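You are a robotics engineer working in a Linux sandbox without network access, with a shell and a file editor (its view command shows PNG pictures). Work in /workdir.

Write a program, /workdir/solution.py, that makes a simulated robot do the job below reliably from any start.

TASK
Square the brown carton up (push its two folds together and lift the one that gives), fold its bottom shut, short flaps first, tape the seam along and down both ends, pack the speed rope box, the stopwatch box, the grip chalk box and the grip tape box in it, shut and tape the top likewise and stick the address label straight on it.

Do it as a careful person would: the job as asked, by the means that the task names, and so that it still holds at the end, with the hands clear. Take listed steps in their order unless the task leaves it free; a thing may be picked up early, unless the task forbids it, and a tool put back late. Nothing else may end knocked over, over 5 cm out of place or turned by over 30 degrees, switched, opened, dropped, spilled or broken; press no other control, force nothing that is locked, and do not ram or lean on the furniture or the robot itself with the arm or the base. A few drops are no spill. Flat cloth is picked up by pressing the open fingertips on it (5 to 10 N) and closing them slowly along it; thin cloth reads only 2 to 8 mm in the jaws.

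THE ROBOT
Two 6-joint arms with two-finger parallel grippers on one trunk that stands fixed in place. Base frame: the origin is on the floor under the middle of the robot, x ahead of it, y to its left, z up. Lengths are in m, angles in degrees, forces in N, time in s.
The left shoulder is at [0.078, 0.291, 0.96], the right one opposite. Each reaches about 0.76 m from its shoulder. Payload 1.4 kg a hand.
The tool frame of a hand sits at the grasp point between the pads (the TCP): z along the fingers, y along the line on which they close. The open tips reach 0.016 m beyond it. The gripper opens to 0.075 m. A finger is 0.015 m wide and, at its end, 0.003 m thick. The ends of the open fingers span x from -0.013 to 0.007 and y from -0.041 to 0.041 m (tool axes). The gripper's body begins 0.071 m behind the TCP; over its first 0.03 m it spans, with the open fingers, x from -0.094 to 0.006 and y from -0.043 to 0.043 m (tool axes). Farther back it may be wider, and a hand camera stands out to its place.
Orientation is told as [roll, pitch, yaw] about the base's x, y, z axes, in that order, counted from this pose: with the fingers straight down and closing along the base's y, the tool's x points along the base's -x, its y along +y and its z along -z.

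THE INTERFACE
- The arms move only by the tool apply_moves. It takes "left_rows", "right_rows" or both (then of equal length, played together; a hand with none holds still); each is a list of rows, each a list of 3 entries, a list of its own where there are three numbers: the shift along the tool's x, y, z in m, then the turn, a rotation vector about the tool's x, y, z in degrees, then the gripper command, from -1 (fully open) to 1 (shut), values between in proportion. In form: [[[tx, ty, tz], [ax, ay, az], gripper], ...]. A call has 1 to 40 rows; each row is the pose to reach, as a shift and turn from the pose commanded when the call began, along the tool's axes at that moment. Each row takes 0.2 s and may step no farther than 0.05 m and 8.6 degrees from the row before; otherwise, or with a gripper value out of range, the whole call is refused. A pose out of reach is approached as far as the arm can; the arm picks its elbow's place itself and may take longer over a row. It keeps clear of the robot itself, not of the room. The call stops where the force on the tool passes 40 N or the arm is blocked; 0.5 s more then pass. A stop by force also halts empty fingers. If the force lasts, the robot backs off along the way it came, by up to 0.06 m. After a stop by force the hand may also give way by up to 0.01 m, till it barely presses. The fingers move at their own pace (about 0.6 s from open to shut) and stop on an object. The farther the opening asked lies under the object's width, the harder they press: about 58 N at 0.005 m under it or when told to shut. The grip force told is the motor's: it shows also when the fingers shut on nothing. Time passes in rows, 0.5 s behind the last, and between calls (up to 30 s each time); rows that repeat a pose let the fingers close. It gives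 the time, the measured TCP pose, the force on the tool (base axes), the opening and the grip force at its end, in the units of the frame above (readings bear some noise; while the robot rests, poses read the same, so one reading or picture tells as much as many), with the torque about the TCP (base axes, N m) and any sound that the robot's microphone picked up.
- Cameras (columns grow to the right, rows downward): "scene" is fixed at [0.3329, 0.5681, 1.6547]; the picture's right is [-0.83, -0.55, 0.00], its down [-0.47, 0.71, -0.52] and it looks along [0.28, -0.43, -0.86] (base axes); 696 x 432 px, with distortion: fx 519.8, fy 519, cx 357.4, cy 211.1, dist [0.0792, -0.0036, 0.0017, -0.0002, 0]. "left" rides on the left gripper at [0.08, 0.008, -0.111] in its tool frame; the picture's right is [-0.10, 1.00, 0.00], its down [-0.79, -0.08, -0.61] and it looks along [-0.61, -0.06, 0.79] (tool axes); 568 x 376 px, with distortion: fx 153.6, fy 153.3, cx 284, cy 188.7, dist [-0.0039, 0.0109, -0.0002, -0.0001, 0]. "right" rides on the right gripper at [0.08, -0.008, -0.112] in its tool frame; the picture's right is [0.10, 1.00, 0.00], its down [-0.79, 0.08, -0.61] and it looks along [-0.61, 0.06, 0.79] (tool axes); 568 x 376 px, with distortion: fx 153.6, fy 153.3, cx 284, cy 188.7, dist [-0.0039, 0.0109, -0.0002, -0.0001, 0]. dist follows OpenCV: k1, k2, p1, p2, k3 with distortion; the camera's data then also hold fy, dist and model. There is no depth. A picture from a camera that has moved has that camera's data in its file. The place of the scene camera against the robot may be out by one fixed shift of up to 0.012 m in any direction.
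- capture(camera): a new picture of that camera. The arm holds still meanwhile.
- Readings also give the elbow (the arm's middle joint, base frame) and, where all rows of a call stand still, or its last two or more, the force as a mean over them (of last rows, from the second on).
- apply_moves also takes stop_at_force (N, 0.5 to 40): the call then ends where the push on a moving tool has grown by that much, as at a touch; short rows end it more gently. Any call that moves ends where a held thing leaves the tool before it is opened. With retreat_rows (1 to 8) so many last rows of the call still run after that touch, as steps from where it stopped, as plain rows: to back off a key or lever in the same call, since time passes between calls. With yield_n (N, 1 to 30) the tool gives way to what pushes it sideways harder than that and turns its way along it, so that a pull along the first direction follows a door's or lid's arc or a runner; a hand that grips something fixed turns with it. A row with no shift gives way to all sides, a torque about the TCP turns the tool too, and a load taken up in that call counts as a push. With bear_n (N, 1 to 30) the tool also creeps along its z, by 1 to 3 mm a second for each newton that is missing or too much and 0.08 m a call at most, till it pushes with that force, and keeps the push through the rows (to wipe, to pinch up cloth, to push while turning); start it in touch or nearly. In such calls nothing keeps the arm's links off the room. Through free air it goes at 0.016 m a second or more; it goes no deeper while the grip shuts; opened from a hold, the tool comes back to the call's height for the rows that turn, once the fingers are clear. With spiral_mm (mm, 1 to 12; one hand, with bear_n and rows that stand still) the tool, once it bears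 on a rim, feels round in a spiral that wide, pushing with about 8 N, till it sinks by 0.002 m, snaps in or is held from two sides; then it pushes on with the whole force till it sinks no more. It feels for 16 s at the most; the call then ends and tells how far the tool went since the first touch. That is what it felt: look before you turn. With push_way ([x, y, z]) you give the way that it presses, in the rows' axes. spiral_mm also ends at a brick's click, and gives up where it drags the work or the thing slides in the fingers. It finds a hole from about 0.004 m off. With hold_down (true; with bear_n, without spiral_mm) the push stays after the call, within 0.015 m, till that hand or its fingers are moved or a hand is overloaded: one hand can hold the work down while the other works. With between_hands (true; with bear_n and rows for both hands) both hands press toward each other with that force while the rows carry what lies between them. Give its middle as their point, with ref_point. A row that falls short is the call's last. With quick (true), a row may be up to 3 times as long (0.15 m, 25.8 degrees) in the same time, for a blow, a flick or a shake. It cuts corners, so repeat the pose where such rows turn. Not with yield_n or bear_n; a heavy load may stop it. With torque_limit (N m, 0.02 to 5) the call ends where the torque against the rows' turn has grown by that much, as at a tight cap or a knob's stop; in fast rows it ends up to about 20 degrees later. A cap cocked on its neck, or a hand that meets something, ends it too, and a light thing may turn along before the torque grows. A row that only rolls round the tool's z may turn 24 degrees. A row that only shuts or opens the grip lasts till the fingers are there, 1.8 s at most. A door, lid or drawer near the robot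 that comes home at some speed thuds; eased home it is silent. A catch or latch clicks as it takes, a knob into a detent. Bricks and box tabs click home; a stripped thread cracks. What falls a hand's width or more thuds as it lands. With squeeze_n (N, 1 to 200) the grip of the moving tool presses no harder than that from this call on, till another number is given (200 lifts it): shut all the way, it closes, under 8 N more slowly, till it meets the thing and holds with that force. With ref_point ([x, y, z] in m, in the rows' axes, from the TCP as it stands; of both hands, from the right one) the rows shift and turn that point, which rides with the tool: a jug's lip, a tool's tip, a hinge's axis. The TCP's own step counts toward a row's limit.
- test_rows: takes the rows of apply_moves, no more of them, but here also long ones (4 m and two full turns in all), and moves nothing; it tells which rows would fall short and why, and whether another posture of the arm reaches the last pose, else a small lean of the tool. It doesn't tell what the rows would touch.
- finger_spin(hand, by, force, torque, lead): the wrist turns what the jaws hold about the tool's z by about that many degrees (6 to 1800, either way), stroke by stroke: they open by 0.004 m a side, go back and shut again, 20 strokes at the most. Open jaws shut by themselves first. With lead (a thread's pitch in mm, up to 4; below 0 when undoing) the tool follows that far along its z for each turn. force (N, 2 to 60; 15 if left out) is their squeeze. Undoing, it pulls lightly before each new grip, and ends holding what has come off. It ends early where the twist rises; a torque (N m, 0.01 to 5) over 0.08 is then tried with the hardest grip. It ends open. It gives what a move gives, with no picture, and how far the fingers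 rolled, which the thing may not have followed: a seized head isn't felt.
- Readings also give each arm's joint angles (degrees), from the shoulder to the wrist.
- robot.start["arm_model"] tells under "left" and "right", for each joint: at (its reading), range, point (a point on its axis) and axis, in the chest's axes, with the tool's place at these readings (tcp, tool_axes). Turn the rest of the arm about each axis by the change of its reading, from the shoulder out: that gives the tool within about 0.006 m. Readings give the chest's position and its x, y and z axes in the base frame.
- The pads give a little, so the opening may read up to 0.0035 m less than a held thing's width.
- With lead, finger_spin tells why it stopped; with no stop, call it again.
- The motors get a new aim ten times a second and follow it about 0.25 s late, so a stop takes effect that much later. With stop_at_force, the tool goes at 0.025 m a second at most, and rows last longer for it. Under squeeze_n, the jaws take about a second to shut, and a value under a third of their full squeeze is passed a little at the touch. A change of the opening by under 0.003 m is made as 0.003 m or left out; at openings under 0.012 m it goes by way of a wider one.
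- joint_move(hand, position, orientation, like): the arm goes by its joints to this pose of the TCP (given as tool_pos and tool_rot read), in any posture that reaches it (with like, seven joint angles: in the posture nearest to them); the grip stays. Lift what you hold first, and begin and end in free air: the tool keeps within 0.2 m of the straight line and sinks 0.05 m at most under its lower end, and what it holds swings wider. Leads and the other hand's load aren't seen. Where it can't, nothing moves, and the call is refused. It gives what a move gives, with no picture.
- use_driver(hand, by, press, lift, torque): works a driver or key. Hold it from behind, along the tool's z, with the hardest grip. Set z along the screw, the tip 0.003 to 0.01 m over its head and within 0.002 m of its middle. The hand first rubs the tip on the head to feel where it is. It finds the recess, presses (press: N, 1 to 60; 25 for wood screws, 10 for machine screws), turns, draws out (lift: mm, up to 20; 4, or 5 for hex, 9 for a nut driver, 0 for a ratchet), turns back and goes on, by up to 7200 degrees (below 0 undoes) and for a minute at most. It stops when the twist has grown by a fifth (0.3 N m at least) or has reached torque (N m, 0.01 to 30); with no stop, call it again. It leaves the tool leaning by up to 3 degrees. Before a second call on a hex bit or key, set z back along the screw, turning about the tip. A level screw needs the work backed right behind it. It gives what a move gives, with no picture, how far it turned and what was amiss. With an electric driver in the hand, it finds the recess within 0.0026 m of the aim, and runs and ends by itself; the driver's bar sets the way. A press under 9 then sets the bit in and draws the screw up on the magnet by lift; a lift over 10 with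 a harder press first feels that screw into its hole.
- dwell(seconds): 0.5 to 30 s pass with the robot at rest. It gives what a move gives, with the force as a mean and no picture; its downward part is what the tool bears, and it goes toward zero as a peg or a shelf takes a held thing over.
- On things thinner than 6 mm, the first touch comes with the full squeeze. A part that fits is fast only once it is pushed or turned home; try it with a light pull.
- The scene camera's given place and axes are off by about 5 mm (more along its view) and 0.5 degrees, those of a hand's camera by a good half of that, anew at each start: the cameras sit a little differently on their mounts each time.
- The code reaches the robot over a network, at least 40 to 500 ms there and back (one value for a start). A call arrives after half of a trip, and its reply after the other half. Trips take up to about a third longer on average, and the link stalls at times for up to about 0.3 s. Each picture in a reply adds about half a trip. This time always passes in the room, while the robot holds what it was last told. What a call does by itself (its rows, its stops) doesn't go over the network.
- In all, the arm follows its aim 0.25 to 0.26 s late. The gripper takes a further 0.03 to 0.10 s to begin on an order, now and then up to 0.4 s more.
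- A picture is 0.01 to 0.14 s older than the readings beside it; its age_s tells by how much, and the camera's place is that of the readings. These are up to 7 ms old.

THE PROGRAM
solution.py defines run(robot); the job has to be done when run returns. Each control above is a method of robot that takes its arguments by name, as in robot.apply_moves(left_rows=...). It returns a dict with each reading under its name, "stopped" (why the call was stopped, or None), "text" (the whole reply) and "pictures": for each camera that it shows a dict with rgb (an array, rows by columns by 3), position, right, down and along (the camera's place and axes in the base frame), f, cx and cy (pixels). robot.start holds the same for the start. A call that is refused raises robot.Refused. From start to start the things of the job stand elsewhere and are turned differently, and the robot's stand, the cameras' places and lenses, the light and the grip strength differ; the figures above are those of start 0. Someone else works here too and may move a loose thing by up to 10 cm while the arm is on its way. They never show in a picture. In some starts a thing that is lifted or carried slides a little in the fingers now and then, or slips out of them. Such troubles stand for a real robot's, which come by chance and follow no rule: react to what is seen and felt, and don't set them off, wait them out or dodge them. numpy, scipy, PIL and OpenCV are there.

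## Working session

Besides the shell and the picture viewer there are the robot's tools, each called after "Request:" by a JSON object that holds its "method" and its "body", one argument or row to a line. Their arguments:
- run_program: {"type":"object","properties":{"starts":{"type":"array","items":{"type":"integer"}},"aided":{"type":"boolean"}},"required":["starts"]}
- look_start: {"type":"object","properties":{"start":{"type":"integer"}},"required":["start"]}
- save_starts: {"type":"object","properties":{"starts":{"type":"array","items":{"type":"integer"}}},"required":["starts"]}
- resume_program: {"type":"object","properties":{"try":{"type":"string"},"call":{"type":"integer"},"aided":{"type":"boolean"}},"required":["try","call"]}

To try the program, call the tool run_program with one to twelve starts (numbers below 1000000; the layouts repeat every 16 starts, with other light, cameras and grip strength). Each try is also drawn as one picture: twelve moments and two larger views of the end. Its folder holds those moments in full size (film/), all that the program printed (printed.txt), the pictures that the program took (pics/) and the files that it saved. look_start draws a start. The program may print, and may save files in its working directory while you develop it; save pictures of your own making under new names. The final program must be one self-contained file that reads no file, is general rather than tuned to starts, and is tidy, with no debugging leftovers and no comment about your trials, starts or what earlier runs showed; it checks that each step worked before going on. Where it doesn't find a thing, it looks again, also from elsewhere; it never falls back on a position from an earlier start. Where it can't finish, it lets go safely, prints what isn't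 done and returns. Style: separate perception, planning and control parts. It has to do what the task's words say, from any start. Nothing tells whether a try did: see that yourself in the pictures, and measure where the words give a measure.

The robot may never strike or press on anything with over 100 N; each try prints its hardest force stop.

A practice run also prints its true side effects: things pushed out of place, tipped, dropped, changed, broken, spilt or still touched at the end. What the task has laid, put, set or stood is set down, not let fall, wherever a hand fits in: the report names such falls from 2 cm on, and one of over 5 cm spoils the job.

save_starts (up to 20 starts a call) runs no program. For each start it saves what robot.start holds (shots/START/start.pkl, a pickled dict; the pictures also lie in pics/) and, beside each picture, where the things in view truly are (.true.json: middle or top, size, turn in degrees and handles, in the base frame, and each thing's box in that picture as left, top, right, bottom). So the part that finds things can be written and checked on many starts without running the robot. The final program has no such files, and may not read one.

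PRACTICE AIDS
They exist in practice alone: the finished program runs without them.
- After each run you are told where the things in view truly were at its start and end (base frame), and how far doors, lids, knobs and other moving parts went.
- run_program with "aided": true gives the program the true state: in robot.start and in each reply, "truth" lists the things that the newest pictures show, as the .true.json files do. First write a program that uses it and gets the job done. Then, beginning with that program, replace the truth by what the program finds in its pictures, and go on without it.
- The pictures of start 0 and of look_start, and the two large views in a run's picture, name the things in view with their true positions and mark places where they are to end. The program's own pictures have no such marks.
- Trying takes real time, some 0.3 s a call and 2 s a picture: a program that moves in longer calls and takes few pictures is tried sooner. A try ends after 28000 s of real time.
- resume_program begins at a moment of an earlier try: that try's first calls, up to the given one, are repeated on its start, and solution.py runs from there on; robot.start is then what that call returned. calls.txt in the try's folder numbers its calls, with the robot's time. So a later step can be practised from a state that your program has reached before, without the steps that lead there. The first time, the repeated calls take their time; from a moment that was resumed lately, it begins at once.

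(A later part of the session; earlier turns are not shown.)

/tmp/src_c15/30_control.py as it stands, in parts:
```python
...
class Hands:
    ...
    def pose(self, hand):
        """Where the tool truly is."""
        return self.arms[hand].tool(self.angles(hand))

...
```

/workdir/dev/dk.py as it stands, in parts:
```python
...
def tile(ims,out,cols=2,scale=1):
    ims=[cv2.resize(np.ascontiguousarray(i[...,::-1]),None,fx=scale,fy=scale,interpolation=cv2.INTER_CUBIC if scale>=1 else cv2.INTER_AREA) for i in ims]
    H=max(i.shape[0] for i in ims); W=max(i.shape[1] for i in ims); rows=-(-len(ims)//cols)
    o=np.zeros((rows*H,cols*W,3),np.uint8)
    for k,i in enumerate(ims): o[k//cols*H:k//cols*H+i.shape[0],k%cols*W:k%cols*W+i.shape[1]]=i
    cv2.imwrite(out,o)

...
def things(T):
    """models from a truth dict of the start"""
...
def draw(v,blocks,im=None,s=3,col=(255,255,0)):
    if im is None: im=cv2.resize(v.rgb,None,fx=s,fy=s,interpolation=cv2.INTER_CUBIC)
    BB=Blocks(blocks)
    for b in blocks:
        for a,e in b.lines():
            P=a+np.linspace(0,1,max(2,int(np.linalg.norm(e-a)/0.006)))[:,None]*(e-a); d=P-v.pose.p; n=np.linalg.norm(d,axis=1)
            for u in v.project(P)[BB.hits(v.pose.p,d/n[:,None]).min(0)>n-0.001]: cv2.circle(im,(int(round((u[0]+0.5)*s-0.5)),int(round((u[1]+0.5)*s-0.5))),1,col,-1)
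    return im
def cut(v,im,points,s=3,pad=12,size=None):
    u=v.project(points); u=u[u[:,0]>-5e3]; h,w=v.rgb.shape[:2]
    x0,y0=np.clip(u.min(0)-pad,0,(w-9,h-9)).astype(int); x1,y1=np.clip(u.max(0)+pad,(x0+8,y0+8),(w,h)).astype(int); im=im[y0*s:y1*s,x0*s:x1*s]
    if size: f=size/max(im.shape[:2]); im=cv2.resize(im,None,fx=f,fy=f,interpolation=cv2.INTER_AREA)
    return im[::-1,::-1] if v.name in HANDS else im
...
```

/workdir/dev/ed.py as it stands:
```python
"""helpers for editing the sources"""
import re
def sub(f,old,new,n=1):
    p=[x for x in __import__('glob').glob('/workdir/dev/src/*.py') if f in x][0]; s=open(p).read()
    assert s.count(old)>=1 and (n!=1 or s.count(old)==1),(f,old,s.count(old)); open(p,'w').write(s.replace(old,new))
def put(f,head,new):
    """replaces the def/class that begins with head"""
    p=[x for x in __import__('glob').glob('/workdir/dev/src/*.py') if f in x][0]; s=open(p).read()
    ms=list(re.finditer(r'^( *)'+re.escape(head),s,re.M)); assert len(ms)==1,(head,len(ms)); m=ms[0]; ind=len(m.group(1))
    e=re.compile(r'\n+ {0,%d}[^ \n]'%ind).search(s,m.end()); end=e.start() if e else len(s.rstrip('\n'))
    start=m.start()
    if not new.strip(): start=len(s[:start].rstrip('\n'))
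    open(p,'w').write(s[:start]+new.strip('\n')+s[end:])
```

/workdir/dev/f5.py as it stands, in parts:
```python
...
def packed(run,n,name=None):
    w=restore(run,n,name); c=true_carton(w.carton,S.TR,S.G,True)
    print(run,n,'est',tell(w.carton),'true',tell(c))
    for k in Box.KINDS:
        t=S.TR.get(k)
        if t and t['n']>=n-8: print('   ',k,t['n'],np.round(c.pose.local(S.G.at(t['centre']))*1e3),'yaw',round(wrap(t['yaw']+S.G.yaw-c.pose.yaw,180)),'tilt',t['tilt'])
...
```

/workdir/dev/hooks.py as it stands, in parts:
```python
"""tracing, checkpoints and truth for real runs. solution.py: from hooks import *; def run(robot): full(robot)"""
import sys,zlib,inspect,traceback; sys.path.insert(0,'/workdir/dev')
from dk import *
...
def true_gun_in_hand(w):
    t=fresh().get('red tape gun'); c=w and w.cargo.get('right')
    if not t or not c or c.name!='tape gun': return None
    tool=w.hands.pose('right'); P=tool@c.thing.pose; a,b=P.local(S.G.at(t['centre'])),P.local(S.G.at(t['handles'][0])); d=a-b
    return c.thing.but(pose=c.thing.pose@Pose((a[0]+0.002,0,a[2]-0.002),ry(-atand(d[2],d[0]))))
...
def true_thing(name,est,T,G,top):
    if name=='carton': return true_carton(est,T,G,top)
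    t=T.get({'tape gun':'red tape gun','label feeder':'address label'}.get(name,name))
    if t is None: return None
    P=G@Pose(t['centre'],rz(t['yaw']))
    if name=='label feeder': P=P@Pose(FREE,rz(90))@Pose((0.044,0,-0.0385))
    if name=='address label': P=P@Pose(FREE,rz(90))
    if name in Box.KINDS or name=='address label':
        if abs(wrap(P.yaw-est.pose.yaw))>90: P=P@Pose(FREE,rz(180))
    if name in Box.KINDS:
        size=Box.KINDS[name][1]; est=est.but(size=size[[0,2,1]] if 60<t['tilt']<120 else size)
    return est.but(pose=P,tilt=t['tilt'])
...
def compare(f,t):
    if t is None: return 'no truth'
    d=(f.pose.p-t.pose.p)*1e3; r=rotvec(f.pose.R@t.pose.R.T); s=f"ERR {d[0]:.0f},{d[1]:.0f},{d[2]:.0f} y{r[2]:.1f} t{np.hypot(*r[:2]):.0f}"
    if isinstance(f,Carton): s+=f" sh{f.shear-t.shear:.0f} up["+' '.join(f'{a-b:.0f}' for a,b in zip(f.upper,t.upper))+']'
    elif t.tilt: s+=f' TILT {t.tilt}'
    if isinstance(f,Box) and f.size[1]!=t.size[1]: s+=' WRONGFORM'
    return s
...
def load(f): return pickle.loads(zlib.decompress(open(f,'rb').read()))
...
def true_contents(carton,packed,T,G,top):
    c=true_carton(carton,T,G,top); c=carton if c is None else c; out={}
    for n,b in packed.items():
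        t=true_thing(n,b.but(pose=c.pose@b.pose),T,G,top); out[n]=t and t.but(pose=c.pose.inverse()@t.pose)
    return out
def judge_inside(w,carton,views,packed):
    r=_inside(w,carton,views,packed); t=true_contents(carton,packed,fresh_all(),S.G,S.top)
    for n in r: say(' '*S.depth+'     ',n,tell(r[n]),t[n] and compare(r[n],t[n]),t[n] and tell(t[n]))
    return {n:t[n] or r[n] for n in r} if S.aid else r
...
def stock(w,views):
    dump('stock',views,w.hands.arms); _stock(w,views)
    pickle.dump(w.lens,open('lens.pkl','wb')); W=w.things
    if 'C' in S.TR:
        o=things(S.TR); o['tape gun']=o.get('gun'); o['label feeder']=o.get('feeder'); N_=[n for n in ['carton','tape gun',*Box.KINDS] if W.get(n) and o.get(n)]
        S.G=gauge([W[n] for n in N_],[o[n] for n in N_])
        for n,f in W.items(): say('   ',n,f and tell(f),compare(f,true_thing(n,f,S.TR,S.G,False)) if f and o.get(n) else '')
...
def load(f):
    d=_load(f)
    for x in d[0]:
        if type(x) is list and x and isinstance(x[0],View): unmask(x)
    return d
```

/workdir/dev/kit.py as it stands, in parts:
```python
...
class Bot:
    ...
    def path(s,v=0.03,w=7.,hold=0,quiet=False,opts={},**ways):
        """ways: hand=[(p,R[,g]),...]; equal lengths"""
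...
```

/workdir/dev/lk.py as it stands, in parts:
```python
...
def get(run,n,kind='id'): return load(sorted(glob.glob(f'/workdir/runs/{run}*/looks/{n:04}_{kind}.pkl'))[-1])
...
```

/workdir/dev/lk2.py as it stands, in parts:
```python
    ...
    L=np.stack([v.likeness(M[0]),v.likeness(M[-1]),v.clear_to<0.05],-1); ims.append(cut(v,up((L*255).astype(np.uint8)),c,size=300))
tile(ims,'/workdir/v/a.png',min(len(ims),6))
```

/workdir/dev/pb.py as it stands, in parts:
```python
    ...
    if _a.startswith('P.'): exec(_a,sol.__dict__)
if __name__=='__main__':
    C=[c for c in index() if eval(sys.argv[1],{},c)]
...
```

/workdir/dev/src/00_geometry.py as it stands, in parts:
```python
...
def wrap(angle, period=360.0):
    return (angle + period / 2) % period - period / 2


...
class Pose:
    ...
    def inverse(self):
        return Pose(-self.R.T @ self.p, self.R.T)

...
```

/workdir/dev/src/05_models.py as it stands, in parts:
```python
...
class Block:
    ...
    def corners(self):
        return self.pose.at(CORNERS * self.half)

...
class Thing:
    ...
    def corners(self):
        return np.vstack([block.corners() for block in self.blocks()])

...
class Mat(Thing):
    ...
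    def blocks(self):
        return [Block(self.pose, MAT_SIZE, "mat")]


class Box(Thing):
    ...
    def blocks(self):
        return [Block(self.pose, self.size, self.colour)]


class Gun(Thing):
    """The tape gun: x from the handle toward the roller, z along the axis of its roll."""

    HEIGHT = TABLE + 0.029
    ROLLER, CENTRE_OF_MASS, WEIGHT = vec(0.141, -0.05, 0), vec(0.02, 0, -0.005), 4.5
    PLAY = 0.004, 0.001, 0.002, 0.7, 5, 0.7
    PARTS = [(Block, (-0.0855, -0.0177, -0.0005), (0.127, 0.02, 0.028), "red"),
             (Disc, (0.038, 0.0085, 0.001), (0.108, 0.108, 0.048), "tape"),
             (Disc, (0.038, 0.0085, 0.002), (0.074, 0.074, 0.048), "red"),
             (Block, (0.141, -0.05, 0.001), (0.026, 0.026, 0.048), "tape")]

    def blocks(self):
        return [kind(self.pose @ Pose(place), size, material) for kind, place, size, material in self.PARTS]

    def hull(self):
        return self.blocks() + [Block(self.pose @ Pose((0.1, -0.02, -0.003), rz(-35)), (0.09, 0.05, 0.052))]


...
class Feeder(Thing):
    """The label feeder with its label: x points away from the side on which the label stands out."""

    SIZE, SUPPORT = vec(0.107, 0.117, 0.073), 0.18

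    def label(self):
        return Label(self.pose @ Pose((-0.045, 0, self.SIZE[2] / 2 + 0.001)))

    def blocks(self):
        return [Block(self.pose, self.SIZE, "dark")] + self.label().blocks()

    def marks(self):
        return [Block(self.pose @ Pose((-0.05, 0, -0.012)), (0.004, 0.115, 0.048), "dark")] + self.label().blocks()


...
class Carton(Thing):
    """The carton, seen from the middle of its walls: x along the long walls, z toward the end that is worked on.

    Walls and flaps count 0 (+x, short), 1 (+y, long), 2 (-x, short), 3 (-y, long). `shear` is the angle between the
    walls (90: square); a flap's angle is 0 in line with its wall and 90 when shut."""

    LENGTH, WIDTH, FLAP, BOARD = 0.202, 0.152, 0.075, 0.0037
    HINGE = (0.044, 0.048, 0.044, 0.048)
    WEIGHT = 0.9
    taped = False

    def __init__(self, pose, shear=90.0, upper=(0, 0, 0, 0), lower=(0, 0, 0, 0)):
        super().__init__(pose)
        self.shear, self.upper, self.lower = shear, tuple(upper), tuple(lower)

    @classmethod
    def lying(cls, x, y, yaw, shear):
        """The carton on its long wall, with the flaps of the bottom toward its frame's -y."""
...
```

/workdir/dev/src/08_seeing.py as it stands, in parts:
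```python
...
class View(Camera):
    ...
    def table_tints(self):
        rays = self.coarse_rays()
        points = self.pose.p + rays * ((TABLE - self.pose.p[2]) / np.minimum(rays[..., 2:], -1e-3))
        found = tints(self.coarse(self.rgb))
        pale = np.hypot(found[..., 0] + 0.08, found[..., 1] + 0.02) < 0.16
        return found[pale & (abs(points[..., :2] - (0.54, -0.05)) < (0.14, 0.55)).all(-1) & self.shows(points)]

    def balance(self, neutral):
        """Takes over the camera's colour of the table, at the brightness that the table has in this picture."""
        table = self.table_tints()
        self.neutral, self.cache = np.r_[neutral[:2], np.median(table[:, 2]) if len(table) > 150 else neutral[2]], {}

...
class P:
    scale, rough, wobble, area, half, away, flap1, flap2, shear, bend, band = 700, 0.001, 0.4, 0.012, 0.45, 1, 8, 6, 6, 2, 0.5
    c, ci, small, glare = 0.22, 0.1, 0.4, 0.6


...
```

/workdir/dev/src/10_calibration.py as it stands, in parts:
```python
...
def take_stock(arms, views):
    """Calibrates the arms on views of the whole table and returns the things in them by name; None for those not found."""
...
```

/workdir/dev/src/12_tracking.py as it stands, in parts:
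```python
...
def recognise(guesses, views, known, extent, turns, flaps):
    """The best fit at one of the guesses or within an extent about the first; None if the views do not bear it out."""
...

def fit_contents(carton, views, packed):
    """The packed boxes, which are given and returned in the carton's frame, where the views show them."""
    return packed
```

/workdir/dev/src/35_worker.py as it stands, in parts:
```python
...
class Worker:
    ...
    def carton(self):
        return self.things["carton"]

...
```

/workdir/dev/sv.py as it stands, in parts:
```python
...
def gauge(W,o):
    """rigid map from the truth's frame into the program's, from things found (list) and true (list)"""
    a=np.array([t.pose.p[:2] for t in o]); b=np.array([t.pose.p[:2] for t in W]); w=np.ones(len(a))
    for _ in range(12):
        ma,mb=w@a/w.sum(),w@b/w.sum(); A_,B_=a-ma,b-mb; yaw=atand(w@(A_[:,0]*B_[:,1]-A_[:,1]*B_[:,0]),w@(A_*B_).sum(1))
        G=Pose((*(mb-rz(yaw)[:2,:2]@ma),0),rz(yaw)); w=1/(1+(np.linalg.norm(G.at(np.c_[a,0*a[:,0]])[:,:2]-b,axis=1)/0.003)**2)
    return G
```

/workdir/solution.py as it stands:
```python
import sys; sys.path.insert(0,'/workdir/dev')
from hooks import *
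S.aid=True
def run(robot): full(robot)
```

```bash
cd /workdir/dev; export OMP_NUM_THREADS=1 OPENBLAS_NUM_THREADS=1; cat > /tmp/e.py <<'E'
import sys; sys.path.insert(0,'/workdir/dev')
from ed import *
sub('08','c, ci, small, glare = 0.22, 0.1, 0.4, 0.6','c, ci, small, glare = 0.22, 0.1, 0.4, 0.7')
sub('05','    HEIGHT = TABLE + 0.029\n','    HEIGHT, SUPPORT = TABLE + 0.029, 0.2\n')
sub('05','vec(0.107, 0.117, 0.073), 0.18','vec(0.107, 0.117, 0.073), 0.15')
E
python /tmp/e.py; python pb.py "name in ('tape gun','label feeder')" | tail -4
cat > b6.py <<'E'
"""take_stock on the surveys dumped by real runs: b6.py glob"""
from hooks import *
import multiprocessing as mp
def one(f):
    (V,arms),T,G,top=load(f); t0=time.process_time()
    for h in HANDS:
        n=np.median(np.vstack([v.table_tints() for v in V if v.name==h]),0)
        for v in V:
            if v.name==h: v.balance(n)
    W=take_stock(arms,V); o=things(T); o['tape gun']=o.get('gun'); o['label feeder']=o.get('feeder')
    N_=[n for n in ['carton','tape gun',*Box.KINDS] if W.get(n) and o.get(n)]; G=gauge([W[n] for n in N_],[o[n] for n in N_]); s=f.split('/')[3].replace('_start',':')
    for n,t in W.items():
        s+=' |'+(' none' if t is None else (compare(t,true_thing(n,t,T,G,False))[4:].replace(',0 ',' ').split(' t')[0] if o.get(n) else n[0])+(f' {t.support:.2f}'.replace('0.','.') if n!='placard' else ''))
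    return s+f' {time.process_time()-t0:.0f}s'
if __name__=='__main__':
    with mp.Pool(2) as p:
        for s in p.imap(one,sorted(glob.glob(f'/workdir/runs/{sys.argv[1]}/looks/*stock.pkl'))): print(s,flush=True)
E
time python b6.py '10[23]*'
```

```text
label   take_label 10 NF 3 bad 0 xy 3/5/6 yaw 0/1/1 sup .23 .27 fill .59 .66
tape g  put_gun 54 NF 2 bad 0 xy 2/3/5 yaw 0/1/1 sup .28 .76 fill .56 .91
tape g  take_gun 56 NF 3 bad 0 xy 3/4/5 yaw 0/1/1 sup .29 .74 fill .52 .91
time 0.3
102:10 |1,-0 y-0.2 .61 |m .51 |-1,1 y1.2 .43 |0,-1,-0 y0.3 .25 |-1,-0 y-0.1 .57 |-0,-1 y-0.3 .58 |-0,-0 y0.0 .71 |0,-0 y0.7 .52 |ruth 31s
102:2 |0,-1 y0.0 .68 |m .69 |-1,0 y1.1 .49 |1,-1,-0 y-0.4 .29 |-0,-0 y0.2 .65 |-0,0 y-0.2 .65 |1,0,-1 y0.4 .64 |-0,-1 y0.4 .63 |p 32s
102:4 |-0,-0 y0.2 .68 |m .50 |-1,0 y0.8 .61 |2,-1,-0 y-0.8 .33 |-1,-1 y0.1 .67 |0,1 y0.0 .61 |0,-0 y-0.3 .70 |0,-1 y0.5 .71 |ruth 30s
102:5 |1,-1 y0.3 .70 |m .65 |-1,1 y0.8 .48 |1,-0,-0 y-0.1 .30 |-0,-0 y-0.0 .70 |-0,-0 y-0.4 .73 |0,-0 y0.6 .74 |-0,-0,-1 y0.5 .70 |ruth 30s
102:6 |1,-1 y-0.1 .66 |m .72 |0,1 y1.0 .40 |2,-1,-0 y-0.3 .32 |0,-0 y-0.4 .71 |-0,-0 y0.2 .67 |-0,-0 y0.1 .82 |-0,-1 y-0.1 .77 |ruth 29s
102:7 |1,-1 y-0.2 .68 |m .73 |-1,0 y0.4 .46 |1,-1,-0 y0.2 .32 |-1,-0 y-0.1 .68 |0,-0 y0.1 .71 |-0,0 y0.1 .76 |1,-0 y0.5 .76 |ruth 29s
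102:8 |0,-0 y-0.2 .57 |m .74 |-0,0 y0.8 .49 |3,-1,-0 y0.4 .28 |-0,-0 y0.1 .65 |-1,-1 y-0.4 .59 |1,0 y0.1 .63 |-0,0 y-0.4 .61 |ruth 30s
102:9 |2,-1 y-0.1 .67 |m .69 |-1,-0 y0.7 .51 |1,-1,-0 y0.2 .30 |-0,0 y0.5 .72 |0,-0 y0.2 .69 |-0,-0 y0.0 .70 |-1,-0 y0.1 .63 |ruth 32s
103:11 |0,-1 y0.1 .65 |m .50 |-0,1 y0.1 .48 |1,-1,-0 y-0.9 .27 |-0,-1 y-0.3 .59 |-0,-0 y-0.2 .61 |-0,-0 y-0.7 .61 |0,0,-1 y0.3 .65 |p 29s
103:12 |0,0 y0.0 .70 |m .55 |-1,-0 y1.0 .51 |2,1,-0 y0.1 .32 |-0,0 y0.6 .63 |0,0 y0.6 .62 |1,0,-1 y-0.2 .64 |-0,-1 y0.1 .62 |p 27s
103:13 |1,-1 y-0.3 .62 |m .68 |-0,0 y0.7 .57 |1,-1,-0 y-0.3 .29 |-0,0 y-0.4 .61 |0,-0 y-0.3 .60 |0,0 y-0.2 .76 |-0,-1 y-0.9 .67 |ruth 30s
103:14 |0,-1 y0.1 .62 |m .57 |-1,-0 y0.8 .55 |1,-0,-0 y0.6 .33 |-0,0 y0.4 .77 |1,-1 y-0.3 .73 |-0,-0 y-0.4 .74 |-0,1 y0.5 .70 |p 28s
103:15 |-0,-0 y0.2 .63 |m .56 |-0,-0 y1.5 .53 |2,-1,-0 y0.2 .33 |-0,-0 y0.5 .67 |0,-0,-2 y0.5 .60 |0,1 y0.6 .70 |0,-0 y-0.2 .73 |p 27s
103:4 |-0,-0 y0.2 .67 |m .49 |-1,0 y0.8 .59 |2,-1,-0 y-0.7 .33 |-1,-1 y0.1 .66 |-0,1 y0.0 .61 |0,-0 y-0.3 .70 |0,-1 y0.5 .70 |ruth 26s
103:8 |0,-0 y-0.2 .58 |m .73 |-0,1 y0.9 .48 |3,-1,-0 y0.4 .28 |0,-0 y0.0 .65 |-1,-1 y-0.4 .59 |1,0 y-0.0 .64 |-0,0 y-0.4 .60 |ruth 27s
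103:9 |2,-1 y-0.1 .67 |m .69 |-1,0 y0.8 .50 |1,-1,-0 y0.2 .29 |-0,0 y0.5 .72 |0,-0 y0.1 .69 |-0,-0 y0.3 .70 |-0,-0 y0.1 .63 |ruth 29s
real	4m2.835s
user	7m52.538s
sys	0m5.620s
```

```bash
cd /workdir/dev; grep -n "^def \|^class \|^# ----" src/40_skills.py | awk -F'[:(]' '{printf "%s:%s  ", $1, $2}'; echo; a=$(grep -n "^class Packing" src/40_skills.py | cut -d: -f1); sed -n "$((a-12)),$((a+150))p" src/40_skills.py
```

```text
12:def mat_front  16:def mat_right  20:def bring  39:def glide_poses  45:def drag_flat  66:def tow  83:def take_by_the_sides  91:def leave_the_sides  97:def side_hold  101:def slide_by_the_sides  117:def box_at  122:def drag_box  137:def ferry  163:def shift_box  171:def make_room  203:def squaring_needs  210:def take_by_the_folds  223:def lead_fold  230:def leave_the_fold  235:def break_open  263:def overbend_folds  275:def creasing_needs  285:def stand_on_its_head  303:def square_up  320:def look_at_flaps  327:def swing  347:def crease_short_flap  384:def let_tube_relax  391:def press_top_short_flaps  402:def turned_flap  407:def turn_long_flap  425:def crease_long_flap  437:def take_over_flap  444:def crease_spread_flap  454:def press_long_flaps  466:def taping_needs  473:def sealing_needs  480:def sealing_place  484:def fold_bottom  501:def fold_top  523:def take_gun  528:def put_gun  533:def shift_gun  545:def gun_needs  550:def lay_gun_ready  558:def bring_flaps_together  574:def press_flaps_together  584:def hold_flaps_shut  591:def run_gun_along  619:def tape_seam  640:def return_gun  648:def turned_over  653:def tumbling_needs  664:def tumbling_place  670:def tumble_once  681:def spread_long_flaps  692:def turn_over  699:def taking_needs  704:def handing_needs  709:def facing_ahead  713:def hand_over  722:def take_box  730:def put_in  747:def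 shove_rope  759:def part_boxes  774:def packing_needs  782:def pack  801:def label_taking  807:def labelling_needs  813:def take_label  826:def lay_label  846:def press_label  857:def stick_label  sed: invalid option -- '1'
Usage: sed [OPTION]... {script-only-if-no-other-script} [input-file]...

  -n, --quiet, --silent
                 suppress automatic printing of pattern space
      --debug
                 annotate program execution
  -e script, --expression=script
                 add the script to the commands to be executed
  -f script-file, --file=script-file
                 add the contents of script-file to the commands to be executed
  --follow-symlinks
                 follow symlinks when processing in place
  -i[SUFFIX], --in-place[=SUFFIX]
                 edit files in place (makes backup if SUFFIX supplied)
  -l N, --line-length=N
                 specify the desired line-wrap length for the 'l' command
  --posix
                 disable all GNU extensions.
  -E, -r, --regexp-extended
                 use extended regular expressions in the script
                 (for portability use POSIX -E).
  -s, --separate
                 consider files as separate rather than as a single,
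                 continuous long stream.
      --sandbox
                 operate in sandbox mode (disable e/r/w commands).
  -u, --unbuffered
                 load minimal amounts of data from the input files and flush
                 the output buffers more often
  -z, --null-data
                 separate lines by NUL characters
      --help     display this help and exit
      --version  output version information and exit

If no -e, --expression, -f, or --file option is given, then the first
non-option argument is taken as the sed script to interpret.  All
remaining arguments are names of input files; if no input files are
specified, then the standard input is read.

GNU sed home page: <https://www.gnu.org/software/sed/>.
General help using GNU software: <https://www.gnu.org/gethelp/>.
```

```bash
cd /workdir/dev; sed -n 697,869p src/40_skills.py; f=$(grep -l "^class Packing" src/*.py); a=$(grep -n "^class Packing" $f | cut -d: -f1); sed -n "$((a-3)),$((a+75))p" $f
```

```text
def taking_needs(box):
    way = Way(box.pose @ Packing.grasp(box), WIDE)
    return [box], [{"right": way}]


def handing_needs(box):
    shapes, moments = taking_needs(box)
    return shapes, moments + [{"left": Way(box.pose @ box_grasp(box, 0, 0.02, -15), WIDE)}]


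def facing_ahead(box):
    return box.put(*box.pose.p[:2], wrap(box.pose.yaw, 180))


def hand_over(worker, name):
    """Brings a box to where the right hand can take it as it is to be packed."""
    def spot():
        wish = box_at(worker, name, max(0.38, mat_front(worker) + 0.05), worker.carton.pose.p[1] + 0.235, 0)
        return worker.planner.station(name, wish, handing_needs, (0, 15, 30, -15))

    shift_box(worker, name, spot, lambda box: worker.planner.merit(name, facing_ahead(box), taking_needs) > 0.25, 8)


def take_box(worker, name):
    hand_over(worker, name)
    if name not in worker.packed:
        box = worker.things[name] = facing_ahead(worker.things[name])
        worker.pick("right", name, Way(Packing.grasp(box), WIDE), box.size[1], 25)
        worker.hands.shift("right", 0.03 * Z)


def put_in(worker, name):
    hands, cargo = worker.hands, worker.cargo["right"]
    worker.go(right=Packing(worker.carton, worker.packed).descent(cargo.thing, cargo.grasp)[0])
    views = [worker.picture("right"), worker.view("left", worker.carton.corners(), [])]
    packing = Packing(worker.look("carton", hands=["left"], views=views), worker.packed)
    *above, floor = packing.descent(cargo.thing, worker.check_cargo("right", views))
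    worker.park("left")
    hands.move("right", *above, speed=0.08, rest=2)
    hands.settle("right")
    hands.lower("right", floor)
    worker.release("right", None)
    worker.stow(cargo.thing.but(pose=packing.place(cargo.thing)))
    hands.set_jaws("right", cargo.thing.size[1] + 0.008)
    hands.move("right", Way(hands.target("right")) + 0.025 * Z, *packing.way_out())
    worker.look_inside()


def shove_rope(worker):
    hands, packing = worker.hands, Packing(worker.carton, worker.packed)
    ways = packing.shove()
    worker.pinch("left", packing_pinch, 0.05 * Z)
    worker.go(right=ways[0])
    hands.move("right", *ways[1:3], speed=0.06, rest=2)
    hands.move("right", *ways[3:5], speed=0.03, rest=2)
    hands.move("right", ways[5], *packing.way_out(0.012))
    worker.unpinch("left", 0.04 * Z + 0.04 * worker.carton.pose.R[:, 1])
    worker.look_inside()


def part_boxes(worker):
    """Opens the jaws between two boxes, to make room for the last."""
    hands, packing = worker.hands, Packing(worker.carton, worker.packed)
    above, between = packing.parting()
    worker.go(right=packing.way_out()[-1])
    worker.park("left")
    hands.move("right", Way(jaws=SHUT), packing.way_out()[0], above, speed=0.08, rest=3)
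    hands.settle("right")
    if packing.gap()[1] > 0.01 and hands.lower("right", between):
        hands.set_jaws("right", *np.arange(0.015, 0.076, 0.006))
        hands.move("right", Way(jaws=0.05))
    hands.move("right", *packing.way_out())
    worker.look_inside()


def packing_needs(carton):
    packing, moments = Packing(carton), [{"right": Way(towing_pinch(carton), SHUT)}]
    for name in Packing.ORDER[:3]:
        box = Box(name, carton.pose)
        moments += [{"right": packing.descent(box, Packing.grasp(box))[k]} for k in (1, -1)]
    return [carton], moments + [{"right": way, "left": Way(packing_pinch(carton), SHUT)} for way in packing.shove()[2:5:2]]


def pack(worker):
    def packing():
        return Packing(worker.carton, worker.packed)

    wish = worker.carton.put(max(0.42, mat_front(worker) + 0.06), max(mat_right(worker) + 0.11, -0.26), 0)
    bring(worker, wish, packing_needs, functools.partial(tow, hand="right", pose_on=towing_pinch, weight=Carton.WEIGHT), (0, 8, -8, 16), 1)
    for name in Packing.ORDER:
        with contextlib.suppress(Failed):  # without room on the floor, a box comes to rest on the others
            if name == Packing.CHALK:
                worker.until(lambda: packing().room_beside_rope() > 0.094, lambda: shove_rope(worker), "shove the rope to the wall")
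            if name == Packing.WATCH:
                worker.until(lambda: packing().gap()[1] > 0.072, lambda: part_boxes(worker), "part the boxes", 2)
        worker.until(lambda: name in worker.packed, lambda: (put_in if worker.cargo else take_box)(worker, name), f"pack the {name}", 8)


# =====================================================================================
# The job: the label
# =====================================================================================

def label_taking(label):
    """The right hand at the label that stands out of the feeder, and on its way back."""
    stages = ((0, 0), (0.02, 0.003), (0.05, 0.008), (0.09, 0.02))
    return [Way(label.pose @ label_grasp(25) + label.pose.R @ (-far, 0, high), SHUT) for far, high in stages]


def labelling_needs(worker, carton):
    place, taking = label_place(carton), [{"right": way} for way in label_taking(worker.things["label feeder"].label())]
    laying = {"right": Way(place @ label_grasp(35), SHUT), "left": label_press(place)}
    return [carton], [laying, side_hold(carton)], worker.planner.room_for([], taking)


def take_label(worker):
    hands, back = worker.hands, -worker.things["label feeder"].pose.R[:, 0]
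    worker.go(right=Way(label_taking(worker.things["label feeder"].label())[0].pose, 0.03) + (0.05 * back + 0.06 * Z))
    label = worker.confirm("label feeder", "right").label()
    at, *away = label_taking(label)
    worker.descend("right", at.pose, 0.04 * back)
    worker.cargo["right"] = Cargo("address label", label, label_grasp(0), hands.grip("right", 15))
    hands.move("right", *away, speed=0.03, rest=2)
    if lies_there(label, [worker.picture("right")], worker.things["label feeder"].blocks()[:1]):
        worker.release("right", None)
        raise Failed("the label stayed on the feeder")


def lay_label(worker):
    """The left fingertip tacks the label's free end down before the jaws let go."""
    hands, tilt = worker.hands, label_grasp(35) @ label_grasp(0).inverse()
    shown, views = Label(label_shown(worker.carton)), []
    worker.go(right=Way(shown.pose @ worker.cargo["right"].grasp, loose=True))
    for _ in range(2):
        views.append(worker.view("left", np.vstack([shown.corners()] * 4 + [worker.carton.corners()[:32]]), [], views, shown.pose.R[:, 2]))
    place = label_place(worker.look("carton", hands=["left"], views=views))
    pose = place @ tilt @ worker.check_cargo("right", views) + 0.008 * Z
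    worker.go(right=Way(pose + 0.045 * Z, loose=True))
    worker.go(left=label_press(place) + (0.05 * Z + 0.06 * Y))
    worker.descend("right", pose, 0.035 * Z)
    hands.move("left", label_press(place) + 0.02 * Z, label_press(place), Way(push=-5 * Z), speed=0.05, rest=3)
    worker.release("right", Label(place))
    hands.set_jaws("right", 0.012)
    hands.move("right", pose - 0.03 * place.R[:, 0], speed=0.03)
    hands.shift("right", 0.08 * Z - 0.03 * Y)
    worker.park("right")


def press_label(worker):
    hands, place = worker.hands, worker.things["address label"].pose
    if hands.target("left").gap(label_press(place).pose)[0] > 0.03:
        worker.go(left=label_press(place) + 0.04 * Z)
    for x, y in ((0, 0), (-0.028, 0.015), (-0.028, -0.015), (0.03, -0.015), (0.03, 0.015)):
        hands.move("left", Way(push=FREE), Way(hands.target("left")) + 0.012 * Z, label_press(place, x, y) + 0.012 * Z,
                   label_press(place, x, y), Way(push=-5 * Z), speed=0.05, rest=2)
    hands.move("left", Way(push=FREE), label_press(place) + 0.07 * Z)
    return worker.look("address label")


def stick_label(worker):
    pressed = []

    def laid():
        label = worker.things.get("address label")
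        return label is not None and worker.carton.surrounds(label.pose.p) and label.pose.p[2] > worker.carton.pose.p[2] + 0.04

    wish = worker.carton.put(*worker.carton.pose.p[:2], 0)
    bring(worker, wish, functools.partial(labelling_needs, worker), slide_by_the_sides, (0, -10, 10, -20, 20), 0.8)
    worker.until(laid, lambda: (lay_label if worker.cargo else take_label)(worker), "lay the label on", 6)
    worker.until(lambda: pressed, lambda: pressed.append(press_label(worker)), "press the label down", 2)
    if abs(wrap(pressed[0].pose.yaw - worker.carton.heading, 180)) > 6:
        raise Failed("the label is not straight")
    return at_tip(vec(-0.03, 0, 0), axes((cosd(incline), 0, -sind(incline)), -Y))


class Packing:
    """The rope lies along the carton's left wall; the other boxes stand crosswise beside it, the lowest one last and in the middle.

    What is packed is given by name, in the carton's frame."""

    ORDER = ROPE, CHALK, TAPE, WATCH = "speed rope box", "grip chalk box", "grip tape box", "stopwatch box"
    PLACES = dict(zip(ORDER, ((-0.012, 0.008, 0), (0.037, -0.023, -90), (-0.037, -0.031, -90), (0, -0.033, -90))))
    FLOOR, TIPS = -0.043, -0.011

    def __init__(self, carton, packed=None):
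        self.frame, self.packed = carton.pose, packed or {}
        self.level = max([0.036] + [box.corners()[:, 2].max() - self.FLOOR for box in self.packed.values()])

    @classmethod
    def grasp(cls, box):
        """Off the box's middle, so that the hand passes between the spread flaps."""
        return box_grasp(box, -0.045, 0.014, 8) if box.name == cls.ROPE else box_grasp(box, cls.PLACES[box.name][1] - cls.TIPS, 0.012, -9)

    def room_beside_rope(self):
        return self.packed[self.ROPE].corners()[:, 1].min() + (Carton.WIDTH - Carton.BOARD) / 2

    def gap(self):
        """The middle and the width of the room between the two outer boxes."""
        if self.TAPE not in self.packed:
            return 0.0, 0.0
        near, far = self.packed[self.TAPE].corners()[:, 0].max(), self.packed[self.CHALK].corners()[:, 0].min()
        return np.clip((near + far) / 2, -0.02, 0.02), far - near

    def place(self, box, height=0.0, share=1.0, aside=0.0):
        x, y, yaw = self.PLACES[box.name]
        x += self.gap()[0] * (box.name == self.WATCH)
        return self.frame @ Pose((share * x, y + aside, self.FLOOR + box.size[2] / 2 + height), rz(yaw))

    def descent(self, box, grasp):
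        """Waypoints from above the flaps to the floor; the last but one is just above the other boxes."""
        aside = 0.017 * (box.name != self.ROPE)
        stages = ((0.18, 0.5, aside), (0.1, 0.7, aside), (self.level + 0.014, 1, aside), (self.level + 0.01, 1, 0), (0.005, 1, 0))
        return [Way(self.place(box, *stage) @ grasp, SHUT, loose=True) for stage in stages]

    def crosswise(self, y, z, lean=-9.0, jaws=None, x=0.0):
        return Way(self.frame @ at_tip(vec(x, y, self.FLOOR + z), from_rpy(0, lean, -90)), jaws, loose=True)

    def way_out(self, x=0.0):
        """The last waypoint gives the camera a view of all that is inside."""
        return [self.crosswise(self.TIPS, height, x=x) for height in (self.level + 0.03, 0.19)]

    def shove(self):
        """The open fingers' backs push the rope to the wall."""
        rows = ((-0.015, 0.19, -9), (-0.02, 0.08, -9), (-0.03, 0.029, -13), (0, 0.028, -6), (0.036, 0.027, 2), (0, 0.03, -4))
        return [self.crosswise(*row, WIDE, 0.012) for row in rows]

    def parting(self):
        """The shut fingertips above the gap between the outer boxes, and in it."""
        return [self.crosswise(-0.022, height, -12, SHUT, self.gap()[0]) for height in (self.level + 0.014, 0.023)]


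def packing_pinch(carton):
    """The left hand holds the near short flap, against the shove."""
    return pinch(carton, 2, carton.pose.R[:, 1], 0, 0.055, 55)


def label_place(carton):
    """On the near long flap, with its long side along the seam."""
    return carton.pose @ Pose((0, -0.038, 0.05))


def label_shown(carton):
    """Over its place, with its face toward the left hand."""
    return label_place(carton) @ Pose(0.09 * Z, ry(30) @ rx(-45))


def label_press(place, x=0.025, y=0.0):
    return Way(at_tip(place.at(x, y, 0), axes((0, -sind(50), -cosd(50)), -Z)), SHUT, FREE, loose=True)
```

```bash
cd /workdir/dev; export OMP_NUM_THREADS=1 OPENBLAS_NUM_THREADS=1; cat > /tmp/e.py <<'E'
import sys; sys.path.insert(0,'/workdir/dev')
from ed import *
put('12','def fit_contents','''def fit_contents(carton, views, packed):
    """The packed boxes, which are given and returned in the carton's frame, where the views show them."""
    boxes = {name: box.but(pose=carton.pose @ box.pose) for name, box in packed.items()}
    for name in [*reversed(packed), *list(packed)[1:]]:
        box, others = boxes[name], [other for key, other in boxes.items() if key != name]
        sunk = packed[name].pose.p[2] - box.size[2] / 2 - Carton.FLOOR
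        guesses = [box] + [box.but(pose=box.pose + (level - sunk) * Z) for level in (0, 0.035) if abs(level - sunk) > 0.01]
        boxes[name] = recognise(guesses, views, [carton, *others], 0.04, 18, {}) or box
    return {name: box.but(pose=carton.pose.inverse() @ box.pose) for name, box in boxes.items()}
''')
sub('05','    WEIGHT = 0.9\n    taped','    FLOOR, WEIGHT = -0.043, 0.9\n    taped')
sub('20','    FLOOR, TIPS = -0.043, -0.011','    FLOOR, TIPS = Carton.FLOOR, -0.011')
E
python /tmp/e.py
cat > ib.py <<'E'
"""fit_contents on the dumps: ib.py [glob] [-d]"""
from hooks import *
import multiprocessing as mp
def one(f):
    (carton,views,packed),T,G,top=load(f); t0=time.process_time(); r=fit_contents(carton,views,packed); t=true_contents(carton,packed,T,G,top)
    s=f.split('/')[3].replace('_start',':')+':'+f.split('/')[-1][:4].lstrip('0')
    for n in r:
        s+=f' |{n.split()[-2][0]} '
        if t[n] is None: s+='?'; continue
        d=(r[n].pose.p-t[n].pose.p)*1e3; m=np.linalg.norm(packed[n].pose.p-t[n].pose.p)*1e3; y=wrap(r[n].pose.yaw-t[n].pose.yaw,180)
        s+=('SAME ' if np.allclose(r[n].pose.p,packed[n].pose.p,atol=1e-6) else '')+(f'{d[0]:.0f},{d[1]:.0f},{d[2]:.0f} y{y:.0f}' if abs(d).max()>3.5 or abs(y)>3 else 'ok')+f' ({m:.0f})'*(int(m)>6)+f' T{t[n].tilt}'*(t[n].tilt>4)
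    if '-d' in sys.argv:
        ims=[]
        for v in views:
            im=cv2.resize(v.rgb,None,fx=3,fy=3,interpolation=cv2.INTER_CUBIC)
            for b in r.values(): draw(v,b.but(pose=carton.pose@b.pose).blocks(),im)
            ims.append(cut(v,im,carton.corners()[:32],size=400))
        return s,ims
    return s+f' {time.process_time()-t0:.0f}s',[]
if __name__=='__main__':
    A=[a for a in sys.argv[1:] if a[0]!='-']; I=[]
    F=[f'/workdir/runs/{a.split(":")[0]}_start{a.split(":")[1]}/looks/{int(a.split(":")[2]):04}_judge_inside.pkl' for a in A] if ':' in A[0] else sorted(glob.glob(f'/workdir/runs/{A[0]}/looks/*judge_inside.pkl'))
    with mp.Pool(2) as p:
        for s,ims in p.imap(one,F): print(s,flush=True); I+=ims
    if I: tile(I,'/workdir/v/a.png',4)
E
time python ib.py '1*'
```

```text
multiprocessing.pool.RemoteTraceback: 
"""
Traceback (most recent call last):
  File "/workdir/dev/ib.py", line 5, in one
    (carton,views,packed),T,G,top=load(f); t0=time.process_time(); r=fit_contents(carton,views,packed); t=true_contents(carton,packed,T,G,top)
    ^^^^^^^^^^^^^^^^^^^^^
ValueError: too many values to unpack (expected 3)
"""

The above exception was the direct cause of the following exception:

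Traceback (most recent call last):
  File "/workdir/dev/ib.py", line 24, in <module>
    for s,ims in p.imap(one,F): print(s,flush=True); I+=ims
                 ~~~~~~^^^^^^^
ValueError: too many values to unpack (expected 3)

real	0m0.613s
user	0m0.474s
sys	0m0.096s
```

```bash
cd /workdir/dev; export OMP_NUM_THREADS=1 OPENBLAS_NUM_THREADS=1; time python ib.py '10[23]*'
```

```text
multiprocessing.pool.RemoteTraceback: 
"""
Traceback (most recent call last):
  File "/workdir/dev/ib.py", line 5, in one
    (carton,views,packed),T,G,top=load(f); t0=time.process_time(); r=fit_contents(carton,views,packed); t=true_contents(carton,packed,T,G,top)
    ^^^^^^^^^^^^^^^^^^^^^
ValueError: too many values to unpack (expected 3)
"""

The above exception was the direct cause of the following exception:

Traceback (most recent call last):
  File "/workdir/dev/ib.py", line 24, in <module>
    for s,ims in p.imap(one,F): print(s,flush=True); I+=ims
                 ~~~~~~^^^^^^^
ValueError: too many values to unpack (expected 3)

real	0m0.414s
user	0m0.383s
sys	0m0.064s
```

```bash
cd /workdir/dev; export OMP_NUM_THREADS=1 OPENBLAS_NUM_THREADS=1; ls ../runs/*/looks/*judge_inside.pkl | cut -d/ -f3 | uniq -c | tr '\n' ' '; time python ib.py '103*'
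```

```text
      3 102_start2       4 102_start4       4 102_start5       4 102_start6       4 102_start7       4 102_start9       6 103_start11       6 103_start12       6 103_start14       6 103_start15       6 103_start4 103:11:500 |r 1,48,6 y0 0s
103:11:512 |r SAME -1,-44,0 y-1 (44) 0s
103:11:599 |r 1,-13,-0 y-0 |c SAME ok 1s
103:11:686 |r SAME ok |c SAME ok |t 4,-5,0 y-0 1s
103:11:698 |r SAME ok |c SAME -30,1,0 y4 (30) |t ok (31) 1s
103:11:744 |r 0,2,35 y-0 |c SAME ok |t ok |s 3,4,1 y1 1s
103:12:381 |r ok 0s
103:12:393 |r SAME 0,-44,-0 y-1 (44) 0s
103:12:428 |r SAME ok |c 4,1,0 y1 1s
103:12:551 |r -35,-4,0 y-1 (33) |c -4,-12,8 y1 (38) |t ok 1s
103:12:565 |r SAME ok |c -3,-12,8 y3 |t ok (25) 1s
103:12:603 |r -38,-6,0 y-1 |c -2,-2,35 y2 |t ok |s 14,-9,1 y-1 1s
103:14:537 |r -3,8,35 y1 0s
103:14:548 |r SAME 0,-43,-0 y-1 (43) 0s
103:14:585 |r 0,12,0 y1 |c ok 1s
103:14:654 |r 1,11,-0 y0 |c ok |t ok T180 1s
103:14:668 |r 2,11,-0 y1 |c 15,2,0 y2 (33) |t ok (29) T180 1s
103:14:724 |r 4,8,6 y0 |c ok |t ok T180 |s ok 1s
103:15:427 |r 28,46,6 y1 0s
103:15:439 |r 1,-12,-0 y-0 (42) 0s
103:15:475 |r 1,-13,0 y0 |c ok 0s
103:15:512 |r SAME ok |c ok |t ok 1s
103:15:525 |r 1,-13,-0 y-0 |c 25,0,0 y2 (27) |t ok (35) 1s
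103:15:560 |r 10,1,35 y1 |c 24,-1,-0 y1 |t ok |s ok T5 1s
103:4:490 |r ok 0s
103:4:502 |r SAME -2,-43,-0 y1 (43) 0s
103:4:565 |r SAME ok |c ok 0s
103:4:600 |r SAME ok |c ok |t 1,-8,-0 y-1 1s
103:4:613 |r SAME ok |c -6,-8,8 y0 (27) |t 0,-6,-0 y0 (35) 1s
103:4:649 |r 10,1,35 y1 |c ok |t ok |s 2,-6,1 y0 1s
real	0m10.724s
user	0m19.084s
sys	0m0.776s
```

```bash
cd /workdir/dev; export OMP_NUM_THREADS=1 OPENBLAS_NUM_THREADS=1; python ib.py 103:11:500 103:11:512 103:15:439 103:15:525 103:12:603 103:4:649 -d
```

```text
103:11:500 |r 1,48,6 y0
103:11:512 |r SAME -1,-44,0 y-1 (44)
103:15:439 |r 1,-12,-0 y-0 (42)
103:15:525 |r 1,-13,-0 y-0 |c 25,0,0 y2 (27) |t ok (35)
103:12:603 |r -38,-6,0 y-1 |c -2,-2,35 y2 |t ok |s 14,-9,1 y-1
103:4:649 |r 10,1,35 y1 |c ok |t ok |s 2,-6,1 y0
```

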